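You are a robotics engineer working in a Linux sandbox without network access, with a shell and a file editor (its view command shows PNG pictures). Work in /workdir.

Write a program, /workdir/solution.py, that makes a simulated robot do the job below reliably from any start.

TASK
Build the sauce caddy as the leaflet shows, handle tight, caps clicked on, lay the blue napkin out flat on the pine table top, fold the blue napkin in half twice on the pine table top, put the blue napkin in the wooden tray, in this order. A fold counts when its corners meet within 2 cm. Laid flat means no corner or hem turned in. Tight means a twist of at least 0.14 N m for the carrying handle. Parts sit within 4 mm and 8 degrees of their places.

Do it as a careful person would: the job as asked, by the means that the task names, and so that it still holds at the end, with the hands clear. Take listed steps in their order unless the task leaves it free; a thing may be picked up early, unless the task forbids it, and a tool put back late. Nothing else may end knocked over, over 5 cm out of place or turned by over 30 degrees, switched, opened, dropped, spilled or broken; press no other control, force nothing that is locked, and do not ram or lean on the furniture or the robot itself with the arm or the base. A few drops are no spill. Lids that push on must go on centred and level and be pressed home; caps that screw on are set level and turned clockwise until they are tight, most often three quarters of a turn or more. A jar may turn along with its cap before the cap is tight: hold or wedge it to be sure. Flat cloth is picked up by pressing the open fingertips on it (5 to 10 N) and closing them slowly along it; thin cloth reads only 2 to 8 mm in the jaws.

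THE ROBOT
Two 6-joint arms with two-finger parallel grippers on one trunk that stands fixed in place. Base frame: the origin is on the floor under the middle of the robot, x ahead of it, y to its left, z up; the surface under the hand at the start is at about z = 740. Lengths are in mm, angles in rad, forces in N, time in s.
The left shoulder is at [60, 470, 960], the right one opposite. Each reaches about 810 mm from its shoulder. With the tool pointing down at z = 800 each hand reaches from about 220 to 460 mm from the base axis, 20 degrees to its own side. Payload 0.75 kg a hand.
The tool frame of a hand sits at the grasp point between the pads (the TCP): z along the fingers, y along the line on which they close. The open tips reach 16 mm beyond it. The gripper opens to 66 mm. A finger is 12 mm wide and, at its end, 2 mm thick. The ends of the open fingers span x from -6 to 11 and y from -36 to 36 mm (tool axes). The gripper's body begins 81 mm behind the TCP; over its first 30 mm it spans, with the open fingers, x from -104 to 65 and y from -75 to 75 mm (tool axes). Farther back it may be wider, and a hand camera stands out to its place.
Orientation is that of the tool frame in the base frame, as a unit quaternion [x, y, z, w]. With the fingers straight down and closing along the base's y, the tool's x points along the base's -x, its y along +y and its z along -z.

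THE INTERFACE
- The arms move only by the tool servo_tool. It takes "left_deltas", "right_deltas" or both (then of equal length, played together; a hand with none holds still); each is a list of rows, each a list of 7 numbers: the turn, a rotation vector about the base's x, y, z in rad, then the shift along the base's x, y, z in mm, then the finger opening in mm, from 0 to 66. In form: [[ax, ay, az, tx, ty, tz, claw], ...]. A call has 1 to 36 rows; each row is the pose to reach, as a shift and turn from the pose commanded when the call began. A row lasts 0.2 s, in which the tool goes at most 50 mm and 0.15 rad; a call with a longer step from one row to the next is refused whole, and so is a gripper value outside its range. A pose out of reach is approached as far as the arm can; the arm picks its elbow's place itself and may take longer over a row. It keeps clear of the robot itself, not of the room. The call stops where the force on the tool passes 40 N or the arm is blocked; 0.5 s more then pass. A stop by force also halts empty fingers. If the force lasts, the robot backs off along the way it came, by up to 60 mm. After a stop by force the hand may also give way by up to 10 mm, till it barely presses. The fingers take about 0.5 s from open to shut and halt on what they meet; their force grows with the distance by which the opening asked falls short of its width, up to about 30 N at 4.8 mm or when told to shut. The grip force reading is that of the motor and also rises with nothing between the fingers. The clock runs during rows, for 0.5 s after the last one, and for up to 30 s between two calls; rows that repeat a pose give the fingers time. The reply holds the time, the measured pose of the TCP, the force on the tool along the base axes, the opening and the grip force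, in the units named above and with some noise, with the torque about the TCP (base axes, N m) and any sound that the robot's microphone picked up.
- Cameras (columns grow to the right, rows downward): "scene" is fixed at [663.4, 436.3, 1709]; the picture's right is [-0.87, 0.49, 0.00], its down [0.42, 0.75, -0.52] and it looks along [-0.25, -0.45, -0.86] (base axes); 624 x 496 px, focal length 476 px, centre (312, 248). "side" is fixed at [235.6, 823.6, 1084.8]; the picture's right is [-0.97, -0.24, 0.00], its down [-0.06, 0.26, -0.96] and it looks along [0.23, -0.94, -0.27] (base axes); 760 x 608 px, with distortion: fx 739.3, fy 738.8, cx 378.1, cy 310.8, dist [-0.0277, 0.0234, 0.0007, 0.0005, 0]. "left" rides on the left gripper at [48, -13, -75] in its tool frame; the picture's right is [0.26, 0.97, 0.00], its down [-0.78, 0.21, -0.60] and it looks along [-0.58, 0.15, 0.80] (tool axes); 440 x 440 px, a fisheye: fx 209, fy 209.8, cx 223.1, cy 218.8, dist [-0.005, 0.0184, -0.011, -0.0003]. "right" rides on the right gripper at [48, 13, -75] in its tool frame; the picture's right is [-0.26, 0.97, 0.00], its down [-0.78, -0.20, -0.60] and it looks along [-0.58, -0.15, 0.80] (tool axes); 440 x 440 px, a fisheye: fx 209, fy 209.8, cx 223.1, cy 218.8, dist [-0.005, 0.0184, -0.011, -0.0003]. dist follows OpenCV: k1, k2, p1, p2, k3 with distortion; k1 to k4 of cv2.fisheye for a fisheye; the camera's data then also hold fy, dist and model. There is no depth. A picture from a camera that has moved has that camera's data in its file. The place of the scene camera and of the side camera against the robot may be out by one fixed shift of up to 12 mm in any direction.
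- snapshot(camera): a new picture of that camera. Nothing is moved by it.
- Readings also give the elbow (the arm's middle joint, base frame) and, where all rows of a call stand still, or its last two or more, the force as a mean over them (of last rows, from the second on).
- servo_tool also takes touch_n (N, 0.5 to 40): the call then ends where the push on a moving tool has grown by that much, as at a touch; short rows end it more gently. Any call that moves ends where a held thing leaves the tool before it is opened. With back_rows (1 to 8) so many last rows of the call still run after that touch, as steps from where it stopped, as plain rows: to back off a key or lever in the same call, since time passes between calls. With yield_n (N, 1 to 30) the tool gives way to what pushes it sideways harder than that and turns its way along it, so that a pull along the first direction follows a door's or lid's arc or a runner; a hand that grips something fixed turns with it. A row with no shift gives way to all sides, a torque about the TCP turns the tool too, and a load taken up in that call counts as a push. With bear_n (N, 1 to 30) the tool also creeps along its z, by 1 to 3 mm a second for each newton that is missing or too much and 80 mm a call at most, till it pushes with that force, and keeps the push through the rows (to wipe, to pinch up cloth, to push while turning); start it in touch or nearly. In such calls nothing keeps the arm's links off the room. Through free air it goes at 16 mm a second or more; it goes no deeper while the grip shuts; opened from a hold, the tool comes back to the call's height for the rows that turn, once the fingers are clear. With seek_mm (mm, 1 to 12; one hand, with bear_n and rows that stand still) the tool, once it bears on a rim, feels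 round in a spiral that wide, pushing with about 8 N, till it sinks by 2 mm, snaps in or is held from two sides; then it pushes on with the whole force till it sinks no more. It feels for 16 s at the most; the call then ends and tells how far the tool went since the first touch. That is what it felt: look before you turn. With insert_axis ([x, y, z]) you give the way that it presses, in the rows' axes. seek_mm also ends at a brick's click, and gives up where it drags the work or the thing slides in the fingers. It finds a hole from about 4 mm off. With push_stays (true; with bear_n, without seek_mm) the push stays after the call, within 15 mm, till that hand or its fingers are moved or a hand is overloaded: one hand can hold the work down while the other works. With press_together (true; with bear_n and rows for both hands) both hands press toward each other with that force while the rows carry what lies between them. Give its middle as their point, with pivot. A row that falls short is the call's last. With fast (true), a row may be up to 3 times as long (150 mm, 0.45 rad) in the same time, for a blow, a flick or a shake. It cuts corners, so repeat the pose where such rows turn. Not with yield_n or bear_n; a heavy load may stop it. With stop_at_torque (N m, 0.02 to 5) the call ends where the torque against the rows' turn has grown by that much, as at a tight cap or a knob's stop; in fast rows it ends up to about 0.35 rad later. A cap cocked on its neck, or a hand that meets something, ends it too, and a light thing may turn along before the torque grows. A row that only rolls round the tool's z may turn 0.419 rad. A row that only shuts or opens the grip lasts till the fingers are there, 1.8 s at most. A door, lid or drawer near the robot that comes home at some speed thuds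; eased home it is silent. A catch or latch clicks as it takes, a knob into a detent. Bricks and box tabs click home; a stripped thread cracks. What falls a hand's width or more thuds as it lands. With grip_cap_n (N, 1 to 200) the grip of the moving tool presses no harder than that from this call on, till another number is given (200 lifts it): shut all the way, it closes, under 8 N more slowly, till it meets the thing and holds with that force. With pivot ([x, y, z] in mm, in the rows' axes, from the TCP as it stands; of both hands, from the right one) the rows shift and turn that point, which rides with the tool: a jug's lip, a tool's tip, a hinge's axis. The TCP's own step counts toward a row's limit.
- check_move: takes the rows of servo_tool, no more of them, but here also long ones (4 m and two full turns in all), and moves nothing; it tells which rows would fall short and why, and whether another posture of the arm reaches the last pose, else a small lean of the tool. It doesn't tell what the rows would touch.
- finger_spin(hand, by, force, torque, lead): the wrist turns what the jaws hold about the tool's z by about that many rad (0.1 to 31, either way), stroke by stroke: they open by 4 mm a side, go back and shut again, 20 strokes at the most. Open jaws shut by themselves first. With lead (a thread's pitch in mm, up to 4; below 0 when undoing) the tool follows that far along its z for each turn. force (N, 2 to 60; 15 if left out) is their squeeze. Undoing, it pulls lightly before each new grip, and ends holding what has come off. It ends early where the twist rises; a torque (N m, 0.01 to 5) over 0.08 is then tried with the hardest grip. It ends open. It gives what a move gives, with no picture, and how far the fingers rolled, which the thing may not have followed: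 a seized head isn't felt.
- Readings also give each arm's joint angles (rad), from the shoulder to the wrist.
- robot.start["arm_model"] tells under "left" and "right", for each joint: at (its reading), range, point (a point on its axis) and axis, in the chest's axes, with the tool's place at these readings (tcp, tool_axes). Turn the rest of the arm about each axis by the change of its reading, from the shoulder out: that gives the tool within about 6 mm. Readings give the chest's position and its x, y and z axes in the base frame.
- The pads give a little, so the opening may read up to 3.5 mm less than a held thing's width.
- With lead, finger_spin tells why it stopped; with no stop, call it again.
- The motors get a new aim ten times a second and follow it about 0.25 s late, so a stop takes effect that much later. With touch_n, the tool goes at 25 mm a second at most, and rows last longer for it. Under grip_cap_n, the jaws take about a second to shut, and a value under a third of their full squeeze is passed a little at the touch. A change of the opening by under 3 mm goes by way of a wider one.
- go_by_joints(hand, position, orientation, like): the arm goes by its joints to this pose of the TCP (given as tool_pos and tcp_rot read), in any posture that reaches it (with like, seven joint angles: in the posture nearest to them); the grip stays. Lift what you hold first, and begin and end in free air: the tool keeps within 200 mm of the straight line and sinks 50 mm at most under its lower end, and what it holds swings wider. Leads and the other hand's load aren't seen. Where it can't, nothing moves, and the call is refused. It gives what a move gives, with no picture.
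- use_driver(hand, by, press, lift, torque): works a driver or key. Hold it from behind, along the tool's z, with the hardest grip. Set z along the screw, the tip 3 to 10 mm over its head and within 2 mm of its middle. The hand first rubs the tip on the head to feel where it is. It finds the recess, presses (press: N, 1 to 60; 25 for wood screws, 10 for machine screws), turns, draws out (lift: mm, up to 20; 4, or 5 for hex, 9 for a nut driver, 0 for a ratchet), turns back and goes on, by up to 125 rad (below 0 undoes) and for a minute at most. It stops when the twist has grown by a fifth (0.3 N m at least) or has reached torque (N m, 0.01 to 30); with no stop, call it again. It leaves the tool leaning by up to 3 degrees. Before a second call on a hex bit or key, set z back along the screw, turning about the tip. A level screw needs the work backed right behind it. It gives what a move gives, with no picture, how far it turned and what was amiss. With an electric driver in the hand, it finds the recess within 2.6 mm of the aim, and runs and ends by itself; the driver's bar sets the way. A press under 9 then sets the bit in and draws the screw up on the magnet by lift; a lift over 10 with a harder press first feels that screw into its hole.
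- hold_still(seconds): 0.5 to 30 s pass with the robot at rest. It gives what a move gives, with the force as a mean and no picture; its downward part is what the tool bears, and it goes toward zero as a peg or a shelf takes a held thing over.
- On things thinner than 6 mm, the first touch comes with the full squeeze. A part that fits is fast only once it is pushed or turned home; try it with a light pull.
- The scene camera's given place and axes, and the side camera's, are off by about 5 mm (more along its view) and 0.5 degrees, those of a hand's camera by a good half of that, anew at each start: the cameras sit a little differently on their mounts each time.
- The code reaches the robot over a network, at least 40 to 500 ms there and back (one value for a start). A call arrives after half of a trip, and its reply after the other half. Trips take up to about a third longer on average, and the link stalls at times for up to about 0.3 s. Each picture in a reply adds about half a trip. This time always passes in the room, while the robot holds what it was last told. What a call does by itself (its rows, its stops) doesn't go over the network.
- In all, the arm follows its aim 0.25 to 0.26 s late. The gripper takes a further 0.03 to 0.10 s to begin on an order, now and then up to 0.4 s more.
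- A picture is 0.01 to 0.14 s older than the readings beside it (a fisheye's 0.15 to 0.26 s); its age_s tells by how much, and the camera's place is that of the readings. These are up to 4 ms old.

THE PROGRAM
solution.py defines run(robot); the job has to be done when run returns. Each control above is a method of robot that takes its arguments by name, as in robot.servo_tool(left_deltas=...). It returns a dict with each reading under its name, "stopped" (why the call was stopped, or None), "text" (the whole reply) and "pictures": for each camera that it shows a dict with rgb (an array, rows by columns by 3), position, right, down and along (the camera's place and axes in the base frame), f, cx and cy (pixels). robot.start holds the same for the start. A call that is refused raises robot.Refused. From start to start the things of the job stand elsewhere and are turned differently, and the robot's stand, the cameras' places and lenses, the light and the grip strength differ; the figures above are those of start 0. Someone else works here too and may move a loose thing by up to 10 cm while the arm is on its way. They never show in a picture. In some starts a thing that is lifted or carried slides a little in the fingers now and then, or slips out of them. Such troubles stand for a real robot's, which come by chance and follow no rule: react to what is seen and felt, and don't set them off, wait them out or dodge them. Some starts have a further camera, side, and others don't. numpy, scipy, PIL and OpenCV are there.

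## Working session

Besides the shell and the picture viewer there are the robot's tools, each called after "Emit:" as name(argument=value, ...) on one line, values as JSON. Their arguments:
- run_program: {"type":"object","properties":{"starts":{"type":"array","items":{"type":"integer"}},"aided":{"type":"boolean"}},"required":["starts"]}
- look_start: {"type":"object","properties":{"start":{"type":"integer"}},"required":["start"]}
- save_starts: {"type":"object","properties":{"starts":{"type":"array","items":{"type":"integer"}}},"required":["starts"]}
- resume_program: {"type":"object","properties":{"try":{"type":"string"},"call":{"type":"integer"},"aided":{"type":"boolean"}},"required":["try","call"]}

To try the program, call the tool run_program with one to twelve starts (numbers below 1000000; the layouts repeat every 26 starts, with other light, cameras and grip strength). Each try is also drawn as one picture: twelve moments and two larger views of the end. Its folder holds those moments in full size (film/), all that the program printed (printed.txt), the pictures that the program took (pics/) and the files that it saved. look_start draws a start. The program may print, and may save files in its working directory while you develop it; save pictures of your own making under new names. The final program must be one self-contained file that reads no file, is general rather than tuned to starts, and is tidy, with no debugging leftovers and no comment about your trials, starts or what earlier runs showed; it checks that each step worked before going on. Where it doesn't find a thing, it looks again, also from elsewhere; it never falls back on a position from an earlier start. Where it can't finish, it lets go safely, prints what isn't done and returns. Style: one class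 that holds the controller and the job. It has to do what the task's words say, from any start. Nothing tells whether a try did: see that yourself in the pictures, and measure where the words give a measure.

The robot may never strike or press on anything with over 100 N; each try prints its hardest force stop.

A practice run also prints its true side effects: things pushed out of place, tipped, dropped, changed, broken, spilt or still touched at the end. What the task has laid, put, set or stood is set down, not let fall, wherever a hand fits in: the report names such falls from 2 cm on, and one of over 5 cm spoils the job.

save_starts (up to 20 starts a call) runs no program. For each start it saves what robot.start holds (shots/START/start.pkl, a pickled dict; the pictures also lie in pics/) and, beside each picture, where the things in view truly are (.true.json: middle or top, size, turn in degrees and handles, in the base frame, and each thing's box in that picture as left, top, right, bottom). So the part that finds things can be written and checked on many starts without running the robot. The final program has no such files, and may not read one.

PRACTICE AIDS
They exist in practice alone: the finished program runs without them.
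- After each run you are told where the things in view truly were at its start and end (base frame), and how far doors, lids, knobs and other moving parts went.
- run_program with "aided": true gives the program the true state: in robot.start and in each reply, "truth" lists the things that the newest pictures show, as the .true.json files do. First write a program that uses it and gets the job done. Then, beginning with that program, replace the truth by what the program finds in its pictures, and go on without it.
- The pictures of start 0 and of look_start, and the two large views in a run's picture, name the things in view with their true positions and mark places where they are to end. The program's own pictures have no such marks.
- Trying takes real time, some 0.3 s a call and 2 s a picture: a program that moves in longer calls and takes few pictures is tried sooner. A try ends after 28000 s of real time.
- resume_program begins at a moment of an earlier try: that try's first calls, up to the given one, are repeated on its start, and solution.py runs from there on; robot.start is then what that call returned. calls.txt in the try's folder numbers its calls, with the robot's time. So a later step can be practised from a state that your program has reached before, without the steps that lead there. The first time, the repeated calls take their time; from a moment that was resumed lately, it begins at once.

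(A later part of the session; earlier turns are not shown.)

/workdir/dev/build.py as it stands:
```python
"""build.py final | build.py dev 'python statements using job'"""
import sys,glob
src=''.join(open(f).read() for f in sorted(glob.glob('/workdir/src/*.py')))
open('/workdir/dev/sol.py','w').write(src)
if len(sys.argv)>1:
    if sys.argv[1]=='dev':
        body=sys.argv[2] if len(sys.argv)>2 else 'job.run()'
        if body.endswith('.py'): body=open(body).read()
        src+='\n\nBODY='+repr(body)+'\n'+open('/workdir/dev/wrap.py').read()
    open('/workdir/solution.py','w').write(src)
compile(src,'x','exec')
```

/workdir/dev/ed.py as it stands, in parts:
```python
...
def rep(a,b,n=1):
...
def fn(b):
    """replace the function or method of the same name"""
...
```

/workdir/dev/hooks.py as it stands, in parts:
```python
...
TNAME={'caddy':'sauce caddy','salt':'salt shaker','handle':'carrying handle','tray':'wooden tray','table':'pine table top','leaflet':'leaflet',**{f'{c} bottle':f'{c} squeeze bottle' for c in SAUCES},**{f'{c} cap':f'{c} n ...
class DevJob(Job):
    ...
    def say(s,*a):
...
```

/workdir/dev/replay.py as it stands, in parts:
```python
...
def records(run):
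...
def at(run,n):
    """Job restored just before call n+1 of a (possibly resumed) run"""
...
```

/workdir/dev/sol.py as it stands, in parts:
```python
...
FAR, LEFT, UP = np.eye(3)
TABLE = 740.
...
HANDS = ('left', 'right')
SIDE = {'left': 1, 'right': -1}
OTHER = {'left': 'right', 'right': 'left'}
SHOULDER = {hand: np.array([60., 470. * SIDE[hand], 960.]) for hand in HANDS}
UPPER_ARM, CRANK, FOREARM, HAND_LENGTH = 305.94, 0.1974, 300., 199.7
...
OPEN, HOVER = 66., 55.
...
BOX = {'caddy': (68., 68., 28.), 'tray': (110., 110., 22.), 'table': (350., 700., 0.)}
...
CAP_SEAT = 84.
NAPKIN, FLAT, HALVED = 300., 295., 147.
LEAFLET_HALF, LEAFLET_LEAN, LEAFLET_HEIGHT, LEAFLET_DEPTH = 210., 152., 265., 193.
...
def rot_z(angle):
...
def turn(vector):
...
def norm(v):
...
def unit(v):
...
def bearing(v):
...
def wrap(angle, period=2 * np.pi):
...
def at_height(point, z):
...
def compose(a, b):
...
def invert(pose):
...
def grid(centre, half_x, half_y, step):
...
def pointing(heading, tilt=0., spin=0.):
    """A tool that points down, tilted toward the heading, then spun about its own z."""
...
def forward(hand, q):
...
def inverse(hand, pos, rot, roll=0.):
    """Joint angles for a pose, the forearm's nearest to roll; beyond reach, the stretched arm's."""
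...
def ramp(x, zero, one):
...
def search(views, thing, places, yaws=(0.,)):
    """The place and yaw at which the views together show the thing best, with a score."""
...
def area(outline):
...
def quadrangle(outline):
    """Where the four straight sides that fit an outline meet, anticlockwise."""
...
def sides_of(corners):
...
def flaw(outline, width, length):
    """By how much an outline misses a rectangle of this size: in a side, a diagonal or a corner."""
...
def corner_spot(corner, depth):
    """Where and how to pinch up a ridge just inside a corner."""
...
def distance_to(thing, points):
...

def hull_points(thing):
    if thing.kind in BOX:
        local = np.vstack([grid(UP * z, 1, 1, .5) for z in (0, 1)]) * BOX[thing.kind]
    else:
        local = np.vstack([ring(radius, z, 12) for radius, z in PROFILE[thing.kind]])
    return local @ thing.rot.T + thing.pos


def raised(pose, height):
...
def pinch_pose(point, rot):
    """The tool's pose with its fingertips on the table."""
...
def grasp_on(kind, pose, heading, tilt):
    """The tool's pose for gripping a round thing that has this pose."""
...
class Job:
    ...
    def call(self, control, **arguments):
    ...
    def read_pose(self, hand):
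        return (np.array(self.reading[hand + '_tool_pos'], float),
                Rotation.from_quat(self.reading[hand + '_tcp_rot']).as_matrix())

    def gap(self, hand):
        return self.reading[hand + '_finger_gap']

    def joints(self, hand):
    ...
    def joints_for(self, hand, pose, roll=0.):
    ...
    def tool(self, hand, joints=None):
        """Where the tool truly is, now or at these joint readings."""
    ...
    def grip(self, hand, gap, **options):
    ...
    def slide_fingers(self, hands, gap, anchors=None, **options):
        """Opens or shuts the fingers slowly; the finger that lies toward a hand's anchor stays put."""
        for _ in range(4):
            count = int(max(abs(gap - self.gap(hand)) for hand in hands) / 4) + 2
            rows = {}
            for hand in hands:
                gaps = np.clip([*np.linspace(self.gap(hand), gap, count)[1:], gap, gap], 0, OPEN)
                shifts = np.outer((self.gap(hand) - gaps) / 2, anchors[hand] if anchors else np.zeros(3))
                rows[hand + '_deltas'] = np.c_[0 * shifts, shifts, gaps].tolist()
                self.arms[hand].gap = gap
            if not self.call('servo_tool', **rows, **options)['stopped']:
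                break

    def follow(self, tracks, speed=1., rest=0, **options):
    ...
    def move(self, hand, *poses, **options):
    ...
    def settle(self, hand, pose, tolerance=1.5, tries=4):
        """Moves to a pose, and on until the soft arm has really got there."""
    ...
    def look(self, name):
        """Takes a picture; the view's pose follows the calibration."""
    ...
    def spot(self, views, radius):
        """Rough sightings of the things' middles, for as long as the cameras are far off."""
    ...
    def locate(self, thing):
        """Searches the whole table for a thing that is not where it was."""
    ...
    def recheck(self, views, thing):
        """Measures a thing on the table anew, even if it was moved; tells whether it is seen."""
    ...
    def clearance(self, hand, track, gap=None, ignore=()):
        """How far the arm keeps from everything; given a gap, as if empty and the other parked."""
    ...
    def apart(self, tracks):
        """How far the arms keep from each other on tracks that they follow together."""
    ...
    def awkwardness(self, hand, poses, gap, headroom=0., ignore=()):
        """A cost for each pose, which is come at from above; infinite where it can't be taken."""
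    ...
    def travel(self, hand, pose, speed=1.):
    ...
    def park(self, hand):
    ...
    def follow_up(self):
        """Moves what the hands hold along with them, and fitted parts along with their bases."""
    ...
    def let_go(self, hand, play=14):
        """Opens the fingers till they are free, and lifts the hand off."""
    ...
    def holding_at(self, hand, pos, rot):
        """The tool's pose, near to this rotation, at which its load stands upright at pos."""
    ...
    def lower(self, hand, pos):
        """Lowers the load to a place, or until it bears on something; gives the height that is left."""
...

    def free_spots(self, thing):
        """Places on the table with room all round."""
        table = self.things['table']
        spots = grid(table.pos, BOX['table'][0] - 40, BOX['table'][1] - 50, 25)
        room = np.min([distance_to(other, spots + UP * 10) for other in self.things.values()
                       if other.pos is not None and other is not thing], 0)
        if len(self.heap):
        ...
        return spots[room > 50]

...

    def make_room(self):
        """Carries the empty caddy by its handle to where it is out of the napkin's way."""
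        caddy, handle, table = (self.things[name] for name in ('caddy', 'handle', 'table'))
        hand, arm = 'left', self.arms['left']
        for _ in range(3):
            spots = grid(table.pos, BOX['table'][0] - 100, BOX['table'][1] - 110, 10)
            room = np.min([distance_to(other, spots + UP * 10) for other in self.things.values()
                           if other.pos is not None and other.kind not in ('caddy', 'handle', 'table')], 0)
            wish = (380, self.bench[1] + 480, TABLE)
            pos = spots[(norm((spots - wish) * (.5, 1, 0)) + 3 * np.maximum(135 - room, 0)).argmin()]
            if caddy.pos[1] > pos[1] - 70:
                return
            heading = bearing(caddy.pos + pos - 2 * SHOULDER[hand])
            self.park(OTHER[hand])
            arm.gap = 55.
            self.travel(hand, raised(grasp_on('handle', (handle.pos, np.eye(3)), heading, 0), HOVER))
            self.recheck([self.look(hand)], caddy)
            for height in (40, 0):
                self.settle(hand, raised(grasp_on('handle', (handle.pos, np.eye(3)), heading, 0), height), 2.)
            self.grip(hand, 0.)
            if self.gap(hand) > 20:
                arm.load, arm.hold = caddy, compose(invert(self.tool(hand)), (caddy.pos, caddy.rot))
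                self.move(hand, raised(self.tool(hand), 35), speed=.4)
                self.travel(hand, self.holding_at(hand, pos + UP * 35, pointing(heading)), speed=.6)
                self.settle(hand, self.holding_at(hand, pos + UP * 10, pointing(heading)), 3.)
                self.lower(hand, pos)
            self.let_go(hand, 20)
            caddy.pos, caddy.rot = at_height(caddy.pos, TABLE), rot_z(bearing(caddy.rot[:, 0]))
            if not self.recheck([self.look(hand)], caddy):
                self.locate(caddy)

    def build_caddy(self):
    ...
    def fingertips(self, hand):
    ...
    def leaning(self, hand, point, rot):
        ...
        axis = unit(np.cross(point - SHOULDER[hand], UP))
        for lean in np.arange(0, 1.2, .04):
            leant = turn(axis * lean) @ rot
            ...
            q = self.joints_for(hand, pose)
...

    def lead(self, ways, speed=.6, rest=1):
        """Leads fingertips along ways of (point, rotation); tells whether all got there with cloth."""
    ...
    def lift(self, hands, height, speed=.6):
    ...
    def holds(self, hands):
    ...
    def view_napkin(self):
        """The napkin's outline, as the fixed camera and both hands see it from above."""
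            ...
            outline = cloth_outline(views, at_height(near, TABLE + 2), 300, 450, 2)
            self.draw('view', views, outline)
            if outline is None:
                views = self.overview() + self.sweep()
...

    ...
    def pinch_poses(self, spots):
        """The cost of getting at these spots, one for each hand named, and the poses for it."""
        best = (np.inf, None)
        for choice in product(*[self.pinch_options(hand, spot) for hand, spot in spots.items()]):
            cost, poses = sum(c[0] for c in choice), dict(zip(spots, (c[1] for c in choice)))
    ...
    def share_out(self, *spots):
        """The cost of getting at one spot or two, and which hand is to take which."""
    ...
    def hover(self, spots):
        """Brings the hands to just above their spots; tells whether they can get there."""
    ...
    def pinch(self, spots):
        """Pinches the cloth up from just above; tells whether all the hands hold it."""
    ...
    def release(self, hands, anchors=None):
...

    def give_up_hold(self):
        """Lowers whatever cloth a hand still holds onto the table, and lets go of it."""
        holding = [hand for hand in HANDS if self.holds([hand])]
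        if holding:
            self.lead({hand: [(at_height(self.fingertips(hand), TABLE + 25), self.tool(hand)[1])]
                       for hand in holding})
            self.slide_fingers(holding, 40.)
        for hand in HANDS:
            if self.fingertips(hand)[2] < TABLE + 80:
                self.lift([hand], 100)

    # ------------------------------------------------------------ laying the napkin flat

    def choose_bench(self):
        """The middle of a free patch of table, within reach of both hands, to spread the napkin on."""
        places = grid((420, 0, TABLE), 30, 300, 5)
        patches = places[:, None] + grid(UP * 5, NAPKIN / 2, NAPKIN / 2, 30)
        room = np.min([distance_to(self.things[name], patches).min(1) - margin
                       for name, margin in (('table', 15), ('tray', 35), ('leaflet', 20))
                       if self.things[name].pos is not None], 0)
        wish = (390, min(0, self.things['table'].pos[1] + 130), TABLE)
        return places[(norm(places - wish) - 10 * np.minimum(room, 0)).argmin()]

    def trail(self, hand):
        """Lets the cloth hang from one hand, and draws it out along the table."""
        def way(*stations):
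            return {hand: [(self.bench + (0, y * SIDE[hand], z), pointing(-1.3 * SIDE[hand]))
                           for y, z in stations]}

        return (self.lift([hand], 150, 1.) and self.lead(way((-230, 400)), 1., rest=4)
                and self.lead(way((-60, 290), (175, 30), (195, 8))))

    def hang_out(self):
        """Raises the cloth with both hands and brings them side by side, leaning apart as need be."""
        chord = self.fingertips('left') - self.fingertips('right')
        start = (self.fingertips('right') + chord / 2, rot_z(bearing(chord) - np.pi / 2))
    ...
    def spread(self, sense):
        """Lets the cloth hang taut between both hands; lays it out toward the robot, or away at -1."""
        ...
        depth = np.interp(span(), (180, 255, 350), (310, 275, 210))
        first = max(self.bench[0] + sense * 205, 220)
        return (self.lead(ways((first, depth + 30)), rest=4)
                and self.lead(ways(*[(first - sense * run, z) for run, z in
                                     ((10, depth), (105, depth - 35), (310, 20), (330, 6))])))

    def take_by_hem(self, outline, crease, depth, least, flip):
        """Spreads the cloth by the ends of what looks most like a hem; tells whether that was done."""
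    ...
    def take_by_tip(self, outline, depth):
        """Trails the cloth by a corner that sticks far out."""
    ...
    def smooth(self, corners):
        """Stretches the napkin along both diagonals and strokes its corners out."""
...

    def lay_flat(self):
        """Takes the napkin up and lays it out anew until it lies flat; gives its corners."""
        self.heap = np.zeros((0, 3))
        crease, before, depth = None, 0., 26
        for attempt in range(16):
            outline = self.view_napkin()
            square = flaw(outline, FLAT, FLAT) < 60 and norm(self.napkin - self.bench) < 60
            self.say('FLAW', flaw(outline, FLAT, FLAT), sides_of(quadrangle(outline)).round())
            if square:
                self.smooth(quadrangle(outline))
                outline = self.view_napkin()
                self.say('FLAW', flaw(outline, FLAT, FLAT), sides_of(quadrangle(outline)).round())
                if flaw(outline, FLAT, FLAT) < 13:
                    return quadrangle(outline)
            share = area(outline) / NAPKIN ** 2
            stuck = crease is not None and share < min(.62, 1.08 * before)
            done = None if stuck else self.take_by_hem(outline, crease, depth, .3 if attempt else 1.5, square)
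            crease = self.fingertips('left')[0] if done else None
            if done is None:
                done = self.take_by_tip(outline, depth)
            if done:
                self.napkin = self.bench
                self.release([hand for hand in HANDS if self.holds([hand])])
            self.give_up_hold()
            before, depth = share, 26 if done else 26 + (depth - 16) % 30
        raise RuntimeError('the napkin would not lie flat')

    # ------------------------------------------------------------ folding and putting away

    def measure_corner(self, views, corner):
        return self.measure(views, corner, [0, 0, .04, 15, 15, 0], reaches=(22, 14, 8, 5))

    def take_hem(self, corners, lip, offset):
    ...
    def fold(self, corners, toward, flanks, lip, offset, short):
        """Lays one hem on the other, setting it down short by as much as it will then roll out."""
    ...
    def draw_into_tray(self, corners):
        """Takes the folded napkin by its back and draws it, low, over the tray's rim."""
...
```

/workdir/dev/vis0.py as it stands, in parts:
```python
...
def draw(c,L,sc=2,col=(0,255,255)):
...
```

View /workdir/v/a.png

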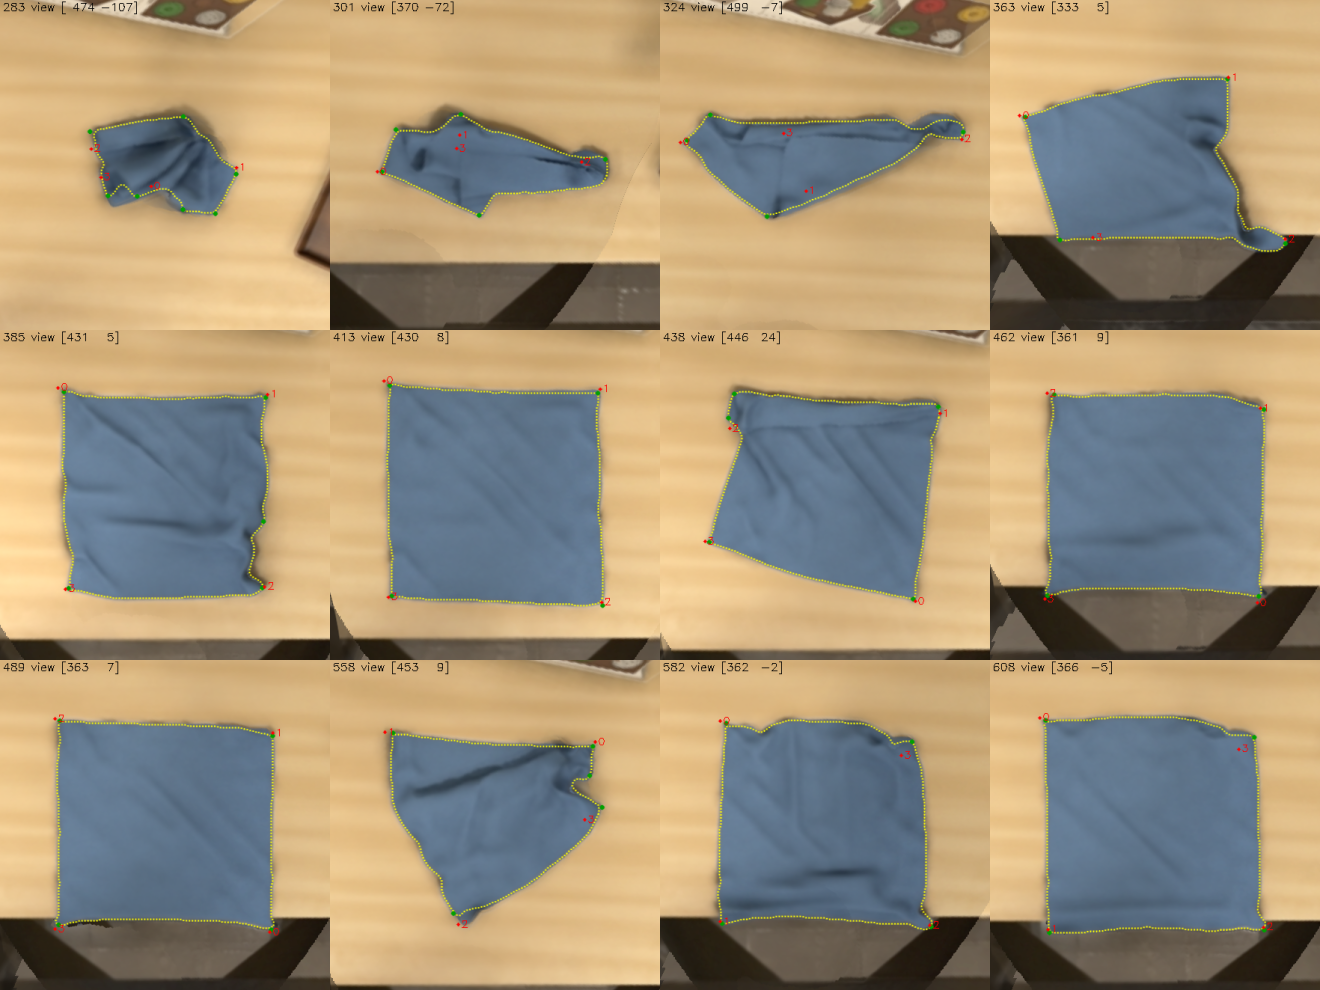

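```bash
cd /workdir/dev; head -1 ../runs/050_start0/log.txt; cat > a.py <<'E'
from replay import *
L=records('/workdir/runs/050_start0')
for n in [356,357,358,359,379,456,457,458,499,500,501,504,617,618,619,623,664,665,666,670]:
    name,k,r=L[n]
    if name=='snapshot':continue
    print(n,*[(np.round(r[h+'_tool_pos']).astype(int).tolist(),np.round(np.delete(r[h+'_joint angles'],2),2).tolist()) for h in HANDS])
print(L[358][2]['text'].split('\n')[-1]);print(np.round(L[358][1]['right_deltas'],2))
for h in HANDS:print([j['range'] for j in L[0][2]['arm_model'][h]['joints']] if 'joints' in L[0][2]['arm_model'][h] else L[0][2]['arm_model'][h])
E
python3 a.py
```

```text
27 t38 BENCH [390.   0. 740.]
356 ([589, 122, 1051], [0.53, 0.65, 0.75, 0.18, 1.17, -0.1]) ([587, -123, 1052], [0.51, 0.66, 0.73, 0.25, 1.2, -0.48])
357 ([268, 121, 773], [1.0, 0.44, 2.05, 0.16, 0.44, 0.27]) ([271, -121, 773], [0.98, 0.44, 2.04, 0.23, 0.46, -0.15])
358 ([270, 129, 770], [0.98, 0.44, 2.06, 0.17, 0.44, 0.25]) ([267, -116, 774], [0.99, 0.44, 2.04, 0.25, 0.45, -0.17])
359 ([272, 130, 873], [0.98, 0.19, 2.0, 0.09, 0.74, 0.35]) ([273, -131, 874], [0.95, 0.18, 2.03, 0.18, 0.71, -0.12])
379 ([542, 114, 758], [0.59, 1.05, 0.87, 0.15, 1.09, -1.8]) ([545, -113, 759], [0.57, 1.08, 0.82, 0.22, 1.13, 1.48])
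456 ([268, 118, 776], [1.0, 0.44, 2.05, 0.16, 0.44, 0.0]) ([269, -119, 777], [0.99, 0.44, 2.04, 0.22, 0.45, -0.1])
457 ([270, 129, 770], [0.98, 0.44, 2.06, 0.17, 0.45, -0.01]) ([264, -113, 778], [1.0, 0.44, 2.04, 0.23, 0.45, -0.1])
458 ([271, 132, 874], [0.98, 0.18, 2.01, 0.09, 0.74, 0.08]) ([271, -131, 877], [0.96, 0.17, 2.03, 0.17, 0.71, -0.06])
499 ([485, 126, 770], [0.69, 0.9, 1.12, -0.04, 1.09, 1.37]) ([266, 128, 770], [1.13, 1.01, 1.0, 0.5, 0.82, -1.04])
500 ([487, 122, 886], [0.7, 0.77, 0.96, -0.04, 1.39, 1.38]) ([267, 130, 891], [1.13, 0.85, 0.89, 0.42, 1.06, -0.9])
501 ([406, 115, 1092], [0.78, 0.46, 0.81, 0.04, 1.76, 3.05]) ([374, -95, 1101], [0.8, 0.46, 0.8, 0.19, 1.8, -2.66])
504 ([370, 128, 1092], [0.81, 0.29, 1.08, 0.06, 1.64, 3.05]) ([335, -94, 1097], [0.86, 0.31, 1.04, 0.18, 1.67, -2.63])
617 ([488, 119, 767], [0.7, 0.94, 1.04, -0.04, 1.15, 1.44]) ([251, 119, 773], [1.18, 1.08, 0.79, 0.29, 1.09, -1.04])
618 ([492, 116, 888], [0.7, 0.81, 0.88, -0.04, 1.44, 1.44]) ([254, 119, 888], [1.17, 0.92, 0.7, 0.27, 1.3, -0.98])
619 ([406, 122, 1089], [0.77, 0.44, 0.86, 0.05, 1.74, 3.05]) ([376, -102, 1104], [0.78, 0.43, 0.83, 0.2, 1.79, -2.85])
623 ([367, 132, 1090], [0.8, 0.26, 1.13, 0.07, 1.62, 3.05]) ([333, -109, 1101], [0.84, 0.25, 1.12, 0.2, 1.64, -2.85])
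664 ([233, -118, 758], [1.22, 1.04, 0.92, 0.25, 0.97, -1.0]) ([395, -107, 772], [0.7, 0.75, 1.45, 0.39, 0.97, 1.36])
665 ([242, -114, 868], [1.2, 0.9, 0.8, 0.21, 1.23, -0.93]) ([400, -104, 892], [0.7, 0.56, 1.35, 0.34, 1.23, 1.48])
666 ([368, 54, 1080], [0.89, 0.56, 0.69, 0.12, 1.77, -2.57]) ([401, -86, 1062], [0.79, 0.51, 0.85, 0.13, 1.68, 3.05])
670 ([530, 84, 1094], [0.64, 0.58, 0.72, 0.17, 1.29, -3.06]) ([549, -90, 1092], [0.59, 0.6, 0.7, 0.22, 1.25, 3.0])
chest axes: [[1.0, 0.0, 0.0], [0.0, 1.0, 0.0], [0.0, 0.0, 1.0]]
[[-0.  -0.  -0.  -0.  -0.  -0.   5.5]
 [-0.  -0.  -0.  -0.  -0.  -0.   9. ]
 [-0.  -0.  -0.  -0.  -0.  -0.  12.5]
 [-0.  -0.  -0.  -0.  -0.  -0.  16. ]
 [-0.  -0.  -0.  -0.  -0.  -0.  19.5]
 [-0.  -0.  -0.  -0.  -0.  -0.  23. ]
 [-0.  -0.  -0.  -0.  -0.  -0.  26.5]
 [-0.  -0.  -0.  -0.  -0.  -0.  30. ]
 [-0.  -0.  -0.  -0.  -0.  -0.  30. ]
 [-0.  -0.  -0.  -0.  -0.  -0.  30. ]]
{'at': [0.90286, 0.2707, 0.0, 1.36572, 0.00262, 1.52193, 0.89989], 'range': [[-3.05433, 3.05433], [-1.81514, 1.22173], [0.0, 0.0], [0.03491, 3.10669], [-3.05433, 3.05433], [-1.8326, 2.19911], [-3.05433, 3.05433]], 'point': [[60.0, 470.0, -48.0], [60.0, 470.0, 0.0], [60.0, 470.0, 0.0], [145.2, 362.0, 273.2], [268.8, 205.3, 260.1], [330.6, 127.0, 253.5], [329.3, 128.2, 148.8]], 'axis': [[0.0, 0.0, -1.0], [0.7851, 0.6194, 0.0], [0.0, 0.0, 0.0], [0.7851, 0.6194, 0.0], [-0.618, 0.7834, 0.0655], [0.785, 0.6195, -0.0026], [0.0124, -0.0114, 0.9999]], 'slides': [False, False, False, False, False, False, False], 'tcp': [328.2, 129.2, 53.8], 'tool_axes': [[-0.9999, 0.002, 0.0116], [0.0021, 0.9999, 0.0114], [-0.0116, 0.0114, -0.9999]]}
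{'at': [0.64717, 0.19076, 0.0, 1.57219, 0.00209, 1.39382, 0.64211], 'range': [[-3.05433, 3.05433], [-1.81514, 1.22173], [0.0, 0.0], [0.03491, 3.10669], [-3.05433, 3.05433], [-1.8326, 2.19911], [-3.05433, 3.05433]], 'point': [[60.0, -470.0, -48.1], [60.0, -470.0, 0.0], [60.0, -470.0, 0.0], [152.1, -400.4, 283.3], [308.7, -282.1, 245.0], [387.0, -222.9, 225.9], [385.6, -223.7, 121.2]], 'axis': [[0.0, 0.0, 1.0], [-0.6029, 0.7978, 0.0], [0.0, 0.0, 0.0], [-0.6029, 0.7978, 0.0], [0.7831, 0.5918, -0.1911], [-0.6026, 0.7981, 0.002], [-0.0134, -0.0077, -0.9999]], 'slides': [False, False, False, False, False, False, False], 'tcp': [384.4, -224.4, 26.2], 'tool_axes': [[-0.9999, -0.0038, 0.0127], [-0.0039, 1.0, -0.0076], [-0.0126, -0.0077, -0.9999]]}
```

```bash
cd /workdir/dev; cp -r ../src src_bak2; cat > e.py <<'E'
from ed import *
rep('''def hull_points(thing):''','''def room_among(things, points):
    """How far places on the table are from its edges and from the things."""
    return np.min([(BOX['table'] - abs(points - thing.pos))[..., :2].min(-1) - 10 if thing.kind == 'table'
                   else distance_to(thing, points + UP * 10) for thing in things if thing.pos is not None], 0)


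def hull_points(thing):''')
fn('''
    def free_spots(self, thing):
        """Places on the table with room all round."""
        spots = grid(self.things['table'].pos, BOX['table'][0] - 65, BOX['table'][1], 25)
        return spots[self.room_for(thing, spots) > 50]
''')
rep('''    def free_spots(self, thing):''','''    def room_for(self, thing, places):
        others = [other for other in self.things.values() if other is not thing and not other.fitted]
        return np.minimum(room_among(others, places), KDTree(self.heap[:, :2]).query(places[..., :2])[0])

    def free_spots(self, thing):''')
fn('''
    def make_room(self):
        """Carries the empty caddy by its handle to where it is out of the napkin's way."""
        caddy, handle, table = (self.things[name] for name in ('caddy', 'handle', 'table'))
        hand, arm = 'left', self.arms['left']
        for _ in range(3):
            spots = grid(table.pos, *BOX['table'][:2], 10)
            cost = norm((spots - (380, self.bench[1] + 480, TABLE)) * (.5, 1, 0))
            pos = spots[(cost + 3 * np.maximum(135 - self.room_for(caddy, spots), 0)).argmin()]
            if caddy.pos[1] > pos[1] - 70:
                return
            heading = bearing(caddy.pos + pos - 2 * SHOULDER[hand])
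            self.park(OTHER[hand])
            arm.gap = 55.
            self.travel(hand, raised(grasp_on('handle', (handle.pos, np.eye(3)), heading, 0), HOVER))
            self.recheck([self.look(hand)], caddy)
            for height in (40, 0):
                self.settle(hand, raised(grasp_on('handle', (handle.pos, np.eye(3)), heading, 0), height), 2.)
            self.grip(hand, 0.)
            if self.gap(hand) > 20:
                arm.load, arm.hold = caddy, compose(invert(self.tool(hand)), (caddy.pos, caddy.rot))
                self.move(hand, self.holding_at(hand, self.nearer(hand) + UP * 6, pointing(heading)), speed=.3)
                self.move(hand, self.holding_at(hand, at_height(caddy.pos, TABLE + 35), pointing(heading)), speed=.3)
                self.travel(hand, self.holding_at(hand, pos + UP * 35, pointing(heading)), speed=.5)
                self.settle(hand, self.holding_at(hand, pos + UP * 10, pointing(heading)), 3.)
                self.lower(hand, pos)
            self.let_go(hand, 20)
            caddy.pos, caddy.rot = at_height(caddy.pos, TABLE), rot_z(bearing(caddy.rot[:, 0]))
            if not self.recheck([self.look(hand)], caddy):
                self.locate(caddy)
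''')
rep('''    def make_room(self):''','''    def nearer(self, hand):
        """Where to draw the load along the table first, as the stretched arm can't raise much."""
        thing = self.arms[hand].load
        ways = np.linspace(thing.pos, grid(at_height(thing.pos, TABLE), 210, 210, 15), 12)
        room = self.room_for(thing, ways)
        ends = ways[-1][room.min(0) >= np.minimum(room[0] - 1, 100)]
        return ends[(norm((ends - SHOULDER[hand])[:, :2]).clip(420) + norm(ends - thing.pos) / 10).argmin()]

    def make_room(self):''')
fn('''
    def choose_bench(self):
        """The middle of a free patch of table, within reach of both hands, to spread the napkin on."""
        table, tray, leaflet = (self.things[name] for name in ('table', 'tray', 'leaflet'))
        places = grid((420, 0, TABLE), 30, 300, 5)
        patches = places[:, None] + grid(np.zeros(3), NAPKIN / 2, NAPKIN / 2, 30)
        room = np.minimum(room_among([table, leaflet], patches) - 20, room_among([leaflet, tray], patches) - 35)
        wish = (400, min(0, table.pos[1] + 130), TABLE)
        return places[(norm(places - wish) - 10 * np.minimum(room.min(1), 0)).argmin()]
''')
rep("for lean in np.arange(0, 1.2, .04):","for lean in np.arange(0, 1.65, .04):")
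fn('''
    def trail(self, hand):
        """Lets the cloth hang from one hand, and draws it out along the table."""
        def way(*stations):
            return {hand: [(np.array([390, first + (last - first) * share, TABLE + z]), pointing(-1.3 * SIDE[hand]))
                           for share, z in stations]}

        first = np.clip(self.bench[1] + (-170 if hand == 'left' else 230), -200, 200)
        last = np.clip(first + 410 * SIDE[hand], self.bench[1] - 140, self.things['caddy'].pos[1] - 210)
        return (self.lift([hand], 150, 1.) and self.lead(way((0, 400)), 1., rest=4)
                and self.lead(way((.4, 290), (.95, 30), (1, 8))))
''')
fn('''
    def give_up_hold(self):
        """Lowers whatever cloth a hand still holds onto the table, and lets go of it."""
        holding = [hand for hand in HANDS if self.holds([hand])]
        if len(holding) == 1 and self.fingertips(*holding)[2] > TABLE + 110:
            self.trail(*holding)
        if holding:
            self.lead({hand: [(at_height(self.fingertips(hand), TABLE + 15), self.tool(hand)[1])]
                       for hand in holding})
            self.slide_fingers(holding, 40.)
        for hand in HANDS:
            if self.fingertips(hand)[2] < TABLE + 80:
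                self.lift([hand], 100)
''')
fn('''
    def pinch_options(self, hand, spot, turning):
        """Costs and poses for setting the fingertips on a spot and turning afterward, the best first."""
        if distance_to(self.things['tray'], spot.pos) < spot.width / 2 + 12:
            return []
        poses, penalties = [], []
        for step, tilt in product(range(24), (0, .15, .3, .5, .7, .9, -.15, -.3, -.5, -.7, -.9)):
            heading = bearing(spot.along) + step * np.pi / 12
            pos, rot = pinch_pose(spot.pos, pointing(heading, tilt))
            poses.append((pos, rot))
            penalties.append(spot.strict * abs(wrap(step * np.pi / 12, np.pi)) + 1.5 * abs(tilt)
                             + 5 * ramp(abs(self.joints_for(hand, (pos, rot))[5]), 1.6, 2.6)
                             + 9 * ramp(abs(wrap(heading + turning + .8 * SIDE[hand])), 2, 2.5)
                             + 5 * ramp(pos[0] - rot[0, 2] * HAND_LENGTH, 260, 220))
        cost = self.awkwardness(hand, poses, OPEN, HOVER) + penalties
        return [(cost[i], poses[i]) for i in np.argsort(cost)[:25] if np.isfinite(cost[i])]
''')
rep('''        best = (np.inf, None)
        for choice in product(*[self.pinch_options(hand, spot) for hand, spot in spots.items()]):''','''        best, turning = (np.inf, None), 0.
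        if len(spots) == 2 and spots['left'].width > 1:
            turning = np.pi / 2 - bearing(spots['left'].pos - spots['right'].pos)
        for choice in product(*[self.pinch_options(hand, spot, turning) for hand, spot in spots.items()]):''')
rep('''        first = max(self.bench[0] + sense * 205, 220)
        return (self.lead(ways((first, depth + 30)), rest=4)
                and self.lead(ways(*[(first - sense * run, z) for run, z in
                                     ((10, depth), (105, depth - 35), (310, 20), (330, 6))])))''','''        first, last = np.clip(self.bench[0] + sense * 210, 220, 610), self.bench[0] - sense * 118
        return (self.lead(ways((first, depth + 30)), rest=4)
                and self.lead(ways(*[(first + (last - first) * share, z) for share, z in
                                     ((.03, depth), (.32, depth - 35), (.94, 20), (1, 6))])))''')
rep("NAPKIN, FLAT, HALVED = 300., 295., 147.","NAPKIN, FLAT, HALVED = 300., 289., 145.")
rep('''            if not self.call('servo_tool', **rows, **options)['stopped']:
                break
''','''            reply = self.call('servo_tool', **rows, **options)
            if not reply['stopped'] and all(abs(self.gap(hand) - gap) < 10 for hand in hands):
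                break
''')
rep('''            self.draw('view', views, outline)
''','''            self.recheck(views, self.things['tray'])
            self.draw('view', views, outline)
''')
fn('''
    def lay_flat(self):
        """Takes the napkin up and lays it out anew until it lies flat; gives its corners."""
        crease, before, depth, near_misses = None, 0., 26, 0
        for attempt in range(18):
            outline = self.view_napkin()
            self.bench = self.choose_bench()
            limit, flip = 60, False
            self.say('FLAW', flaw(outline, FLAT, FLAT), sides_of(quadrangle(outline)).round())
            while flaw(outline, FLAT, FLAT) < limit and norm((self.napkin - self.bench) * (1.7, 1, 0)) < 60:
                limit = min(flaw(outline, FLAT, FLAT) - 4, 30)
                self.smooth(quadrangle(outline))
                outline = self.view_napkin()
                self.say('FLAW', flaw(outline, FLAT, FLAT), sides_of(quadrangle(outline)).round())
                if flaw(outline, FLAT, FLAT) < 13:
                    return quadrangle(outline)
            if limit < 60:
                near_misses += 1
                flip = near_misses % 2 == 0
            share = area(outline) / NAPKIN ** 2
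            stuck = crease is not None and share < min(.62, 1.08 * before)
            done = None if stuck else self.take_by_hem(outline, crease, depth, .3 if attempt else 1.5, flip)
            crease = self.fingertips('left')[0] if done else None
            if done is None:
                done = self.take_by_tip(outline, depth)
            if done:
                self.napkin = self.bench
                self.release([hand for hand in HANDS if self.holds([hand])])
            self.give_up_hold()
            before, depth = share, 26 if done else 26 + (depth - 16) % 30
        raise RuntimeError('the napkin would not lie flat')
''')
E
python3 e.py; python3 build.py; cat > a.py <<'E'
from replay import *
from lay import L
print(KDTree(np.zeros((0,2))).query(np.zeros((2,3,2)))[0])
def world(s):
    j=at('050_start0',27);j.logfile='/dev/null'
    for n,t in j.things.items():
        T=L[s].get(TNAME[n]);t.fitted=False
        if T is None:t.pos=None;continue
        t.pos=at_height(T.get('centre') or T['top'],TABLE);t.rot=rot_z(np.radians(T['yaw'])) if t.kind in('caddy','tray') else np.eye(3)
        if n=='leaflet':t.rot=rot_z(wrap(np.radians(T['yaw']),np.pi/2));t.pos=t.pos-t.rot[:,0]*96
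    T=L[s]['blue napkin'];j.heap=grid(np.array(T['centre']),60,60,15)
    for a in j.arms.values():a.error.value[:]=0
    j.bench=j.choose_bench();return j
if __name__=='__main__':
  j=at('050_start0',27);print(j.things['table'].pos,L[0]['pine table top'],j.things['leaflet'].pos,L[0]['leaflet'])
  for s in range(26):
    j=world(s);c=j.things['caddy'];j.things['handle'].fitted=True;j.arms['left'].load=c;p=j.nearer('left')
    r=lambda p:int(norm((p-SHOULDER['left'])[:2]))
    print(s,j.bench[:2],'caddy',c.pos[:2],r(c.pos),'->',p[:2],r(p))
E
python3 a.py; cp a.py world.py
```

```text
[[inf inf inf]
 [inf inf inf]]Traceback (most recent call last):
  File "/workdir/dev/a.py", line 15, in <module>
    j=at('050_start0',27);print(j.things['table'].pos,L[0]['pine table top'],j.things['leaflet'].pos,L[0]['leaflet'])
                                                                                                     ~~~~^^^^^^^^^^^
KeyError: 'leaflet'
```

```bash
cd /workdir/dev; python3 - <<'E'
from lay import L
print(list(L[0]));print(L[0]['pine table top']);print([ (s,L[s].get('leaflet')) for s in (1,2,3)])
print([s for s in L if 'leaflet' not in L[s]],[s for s in L if 'pine table top' not in L[s]],[s for s in L if 'wooden tray' not in L[s]])
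from replay import *
for s in range(11):
    j=at(f'050_start{s}',27);l=j.things['leaflet'];print(s,j.things['table'].pos,l.pos,bearing(l.rot[:,0]),j.T.get('leaflet'))
E
```

```text
['sauce caddy', 'red squeeze bottle', 'yellow squeeze bottle', 'green squeeze bottle', 'salt shaker', 'carrying handle', 'red nozzle cap', 'yellow nozzle cap', 'green nozzle cap', 'blue napkin', 'pine table top', 'tray', 'wooden tray']
{'name': 'pine table top', 'top': [590.0, -100.0, 740.0], 'size': [1380.0, 680.0], 'yaw': 90.0}
[(1, None), (2, {'name': 'leaflet', 'centre': [746.0, -103.0, 873.0], 'size': [420.0, 193.0, 265.0], 'yaw': -88.0, 'tilt': 0, 'foot_top_z': [740.0, 1005.0], 'box': [49, 240, 193, 376]}), (3, None)]
[0, 1, 3, 4, 6, 7, 8, 9, 11, 13, 14, 16, 17, 21, 22, 23, 24, 25] [15] [4, 5, 6, 9, 10, 13, 14, 16, 18, 21, 22, 23, 24]
0 [ 589.01 -102.93  740.  ] [684.  22. 740.] -0.20999999999999996 {'name': 'leaflet', 'centre': [781.0, 0.0, 873.0], 'size': [420.0, 193.0, 265.0], 'yaw': -101.0, 'tilt': 0, 'foot_top_z': [740.0, 1005.0]}
1 [ 591.48 -200.25  740.  ] [705. -74. 740.] -0.03999999999999995 {'name': 'leaflet', 'centre': [804.0, -78.0, 873.0], 'size': [420.0, 193.0, 265.0], 'yaw': -92.0, 'tilt': 0, 'foot_top_z': [740.0, 1005.0]}
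2 [ 541.72 -100.76  740.  ] [ 647.5 -101.5  740. ] 5.551115123125783e-17 {'name': 'leaflet', 'centre': [746.0, -103.0, 873.0], 'size': [420.0, 193.0, 265.0], 'yaw': -88.0, 'tilt': 0, 'foot_top_z': [740.0, 1005.0]}
3 [ 593.31 -101.62  740.  ] [687.5 -69.  740. ] -0.029999999999999943 {'name': 'leaflet', 'centre': [786.0, -74.0, 873.0], 'size': [420.0, 193.0, 265.0], 'yaw': -92.0, 'tilt': 0, 'foot_top_z': [740.0, 1005.0]}
4 [544.06 -52.69 740.  ] [639. -53. 740.] 5.551115123125783e-17 {'name': 'leaflet', 'centre': [736.0, -53.0, 873.0], 'size': [420.0, 193.0, 265.0], 'yaw': -89.0, 'tilt': 0, 'foot_top_z': [740.0, 1005.0]}
5 [555.01 -48.23 740.  ] [635.  15. 740.] 0.030000000000000054 {'name': 'leaflet', 'centre': [736.0, 10.0, 873.0], 'size': [420.0, 193.0, 265.0], 'yaw': -88.0, 'tilt': 0, 'foot_top_z': [740.0, 1005.0]}
6 [588.97  -2.25 740.  ] [709.  127.5 740. ] -0.03999999999999995 {'name': 'leaflet', 'centre': [809.0, 123.0, 873.0], 'size': [420.0, 193.0, 265.0], 'yaw': -91.0, 'tilt': 0, 'foot_top_z': [740.0, 1005.0]}
7 [587.52 -99.91 740.  ] [716.  -41.5 740. ] 0.030000000000000054 {'name': 'leaflet', 'centre': [820.0, -40.0, 873.0], 'size': [420.0, 193.0, 265.0], 'yaw': -88.0, 'tilt': 0, 'foot_top_z': [740.0, 1005.0]}
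8 [593.72  -1.98 740.  ] [665.   35.5 740. ] 0.14000000000000007 {'name': 'leaflet', 'centre': [765.0, 45.0, 873.0], 'size': [420.0, 193.0, 265.0], 'yaw': -82.0, 'tilt': 0, 'foot_top_z': [740.0, 1005.0]}
9 [ 588.82 -100.77  740.  ] [651.5   6.5 740. ] -0.07999999999999996 {'name': 'leaflet', 'centre': [752.0, -3.0, 873.0], 'size': [420.0, 193.0, 265.0], 'yaw': -95.0, 'tilt': 0, 'foot_top_z': [740.0, 1005.0]}
10 [541.06 -50.78 740.  ] [608.   55.5 740. ] -0.06999999999999995 {'name': 'leaflet', 'centre': [705.0, 43.0, 873.0], 'size': [420.0, 193.0, 265.0], 'yaw': -94.0, 'tilt': 0, 'foot_top_z': [740.0, 1005.0]}
```

```bash
cd /workdir/dev; cat > world.py <<'E'
from replay import *
LO=np.array([-3.05,-1.81,.3,-3.05,-1.83,-3.05]);HI=np.array([3.05,1.2217,3.1,3.05,2.19,3.05])
class Mock:
    Refused=Exception
    def __init__(s,j):s.j=j;s.n=0;s.bad=[];s.minroom=99;s.where=''
    def servo_tool(s,**k):
        j=s.j;s.n+=1;r={'text':'','stopped':None};Q={}
        for h in HANDS:
            if h+'_deltas' not in k:continue
            p0,R0=j.read_pose(h);q=j.joints(h);Q[h]=[]
            for row in np.array(k[h+'_deltas']):
                p,R=p0+row[3:6],turn(row[:3])@R0;q=inverse(h,p,R,q[3]);Q[h].append(q)
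                b=np.flatnonzero((q<LO)|(q>HI))
                if len(b):s.bad.append((h,b.tolist(),p.round().tolist()))
            r|={h+'_tool_pos':p,h+'_tcp_rot':Rotation.from_matrix(R).as_quat(),h+'_joint angles':np.insert(q,2,0),h+'_finger_gap':max(row[6],2)}
        j.reading.update(r)
        for h in Q:
            c=j.clearance(h,Q[h],j.gap(h))
            if c.min()<s.minroom:s.minroom=c.min();s.where=(h,forward(h,Q[h][c.argmin()])[0].round().tolist())
        if len(Q)==2 and j.apart(Q)<5:s.bad.append(('apart',round(j.apart(Q))))
        return r
def world(s,run='050'):
    j=at(f'{run}_start{s}',27);j.logfile='/dev/null';j.robot=Mock(j);j.bench=j.choose_bench();return j
def built(s):
    j=world(s);j.heap=np.zeros((0,3));c=j.things['caddy'];c.pos=np.array([380,j.bench[1]+420,TABLE])
    for t in j.things.values():t.fitted=t.base is not None
    j.follow_up();j.hang=lambda *a:0;j.look_past_arms=lambda n:None;j.measure_corner=lambda *a:1;j.find_tray=lambda:0
    for h in HANDS:j.park(h)
    j.robot.minroom=99
    return j
def rep(j,*tag):
    m=j.robot
    if m.bad or m.minroom<3 or tag[-1] is False or tag[-1] is None:print('  ',*tag,len(m.bad),m.bad[:1],round(m.minroom),m.where)
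    m.bad=[];m.minroom=99
E
cat > a.py <<'E'
from world import *
for s in [int(a) for a in sys.argv[1:]]:
    j=world(s);c=j.things['caddy'];j.things['handle'].fitted=True;j.arms['left'].load=c;p=j.nearer('left')
    r=lambda p:int(norm((p-SHOULDER['left'])[:2]))
    print(s,j.bench[:2],'caddy',c.pos[:2].round(),r(c.pos),'->',p[:2].round(),r(p),'tray',j.things['tray'].pos[:2].round())
    j=built(s)
    for h in HANDS:
        sp={h:corner_spot(Record(pos=j.bench+LEFT*80*SIDE[h],inward=FAR),0)}
        ok=j.hover(sp) and j.pinch(sp) and j.trail(h);j.release([h]);rep(j,'trail',h,ok)
    Q=j.bench+np.array([(1,1,0),(-1,1,0),(-1,-1,0),(1,-1,0)])*145
    for k in range(4):
        c,sp=j.share_out(*[corner_spot(Record(pos=p,inward=unit(j.bench-p)),26) for p in (Q[k],Q[k-1])])
        for sense in (1,-1):
            ok=c<16 and j.hover(sp) and j.pinch(sp) and j.spread(sense);j.give_up_hold();rep(j,'spread',k,sense,round(c,1),bool(ok))
    j.smooth(Q);rep(j,'smooth',1)
    ok=j.fold(Q,-FAR,{'left':LEFT,'right':-LEFT},26,40,14);rep(j,'fold1',ok)
    Q[[0,3],0]=j.bench[0];h='right' if j.bench[1]<60 else 'left'
    ok=j.fold(Q,LEFT,{h:-FAR},32,50,12);rep(j,'fold2',ok)
    Q[[2,3],1]=j.bench[1];ok=j.draw_into_tray(Q);rep(j,'tray',ok)
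E
(timeout 550 python3 a.py 0 1 2 3 4 5 > o1.txt 2>&1 &  timeout 550 python3 a.py 6 7 8 9 10 20 > o2.txt 2>&1; wait); cat o1.txt o2.txt
```

```text
0 [420.   0.] caddy [404. 264.] 401 -> [404. 264.] 401 tray [ 411. -434.]
1 [425. -70.] caddy [387.  11.] 563 -> [357. 146.] 439 tray [ 407. -464.]
2 [400.   0.] caddy [417. 158.] 474 -> [387. 218.] 413 tray [ 473. -494.]
3 [425.   0.] caddy [424. 313.] 396 -> [424. 313.] 396 tray [ 412. -367.]
4 [400.   0.] caddy [368. 434.] 310 -> [368. 434.] 310 tray [ 439. -372.]
5 [400.   0.] caddy [413. 182.] 455 -> [398. 227.] 416 tray [ 549. -397.]
   fold2 True 3 [('right', [1], [304.0, 118.0, 769.0])] 35 ('left', [302.0, 94.0, 768.0])
6 [420.   0.] caddy [330. 146.] 421 -> [330. 146.] 421 tray [ 534. -461.]
7 [420.   0.] caddy [412. 335.] 377 -> [412. 335.] 377 tray [ 463. -342.]
8 [425.   0.] caddy [389. 188.] 433 -> [374. 203.] 412 tray [ 380. -356.]
   fold2 True 5 [('right', [1], [333.0, 111.0, 764.0])] 35 ('left', [303.0, 112.0, 764.0])
9 [420.   0.] caddy [366. 110.] 472 -> [351. 170.] 418 tray [ 448. -499.]
10 [400.   0.] caddy [329. 270.] 334 -> [329. 270.] 334 tray [ 577. -419.]
20 [400. 195.] caddy [341. 420.] 285 -> [341. 420.] 285 tray [ 424. -125.]
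   spread 1 1 inf False 0 [] 99 ('right', [521.0, 56.0, 760.0])
   spread 1 -1 inf False 0 [] 99 ('right', [521.0, 56.0, 760.0])
   spread 3 -1 1.5 True 0 [] 2 ('right', [516.0, 55.0, 768.0])
   fold1 False 0 [] 99 ('right', [524.0, 57.0, 762.0])
   tray False 103 [('right', [1], [335.0, 209.0, 762.0])] -138 ('right', [304.0, 106.0, 818.0])
```

```bash
cd /workdir/dev; grep -n "template(\|GRASP\[\|grasp_on(" ../src/*.py | cut -c1-150; python3 - <<'E'
import glob,re,collections,numpy as np
S=collections.defaultdict(list)
for f in glob.glob('/workdir/runs/050*/log.txt')+glob.glob('/workdir/runs/018*/log.txt'):
    inp=False
    for l in open(f):
        if '> pick' in l:inp=True
        if '= pick' in l:inp=False
        m=re.search(r'measure (?:\w+ )?(bottle|cap|salt|handle) \[(.*?)\].*share ([\d.]+).*tilt (\d+)',l)
        if m and inp and float(m[2].split()[2])==740 and int(m[4])<5:S[m[1]].append(float(m[3]))
for k,v in S.items():print(k,len(v),np.sort(v)[:14],np.median(v))
E
```

```text
../src/20_vision.py:111:def template(kind):
../src/20_vision.py:142:    inside, outside = template(thing.kind)
../src/20_vision.py:164:        core = places + template(thing.kind)[0][0]
../src/30_room.py:66:def grasp_on(kind, pose, heading, tilt):
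../src/30_room.py:68:    height, between_pads, _ = GRASP[kind]
../src/60_seeing.py:106:                middle = UP * template(thing.kind)[0][0, 2]
../src/70_planning.py:102:        cost = self.awkwardness(hand, [grasp_on(thing.kind, pose, heading, tilt) for heading in headings],
../src/70_planning.py:107:        gap = min(OPEN, GRASP[thing.kind][2] + play)
../src/80_caddy.py:45:        arm, width = self.arms[hand], GRASP[thing.kind][2]
../src/80_caddy.py:51:            return grasp_on(thing.kind, (thing.pos, thing.rot), heading, tilt)
../src/80_caddy.py:68:        middle = pos + rot[:, 2] * GRASP[thing.kind][0]
../src/80_caddy.py:84:            pads = (thing.pos + thing.rot[:, 2] * GRASP[thing.kind][0], tool[1])
../src/80_caddy.py:113:        rot = grasp_on(thing.kind, pose, heading, tilt)[1]
../src/80_caddy.py:203:            self.settle(hand, grasp_on('handle', (handle.pos, np.eye(3)), heading, 0))
../src/80_caddy.py:307:            self.travel(hand, raised(grasp_on('handle', (handle.pos, np.eye(3)), heading, 0), HOVER))
../src/80_caddy.py:310:                self.settle(hand, raised(grasp_on('handle', (handle.pos, np.eye(3)), heading, 0), height), 2.)
handle 71 [0.38 0.38 0.39 0.4  0.41 0.49 0.53 0.66 0.67 0.68 0.69 0.7  0.7  0.7 ] 0.79
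salt 58 [0.58 0.66 0.66 0.67 0.69 0.72 0.73 0.73 0.74 0.77 0.78 0.78 0.79 0.8 ] 0.845
bottle 90 [0.66 0.67 0.69 0.69 0.71 0.72 0.72 0.72 0.72 0.73 0.74 0.74 0.75 0.75] 0.83
cap 91 [0.05 0.44 0.58 0.62 0.62 0.66 0.69 0.76 0.76 0.76 0.77 0.77 0.79 0.79] 0.88
```

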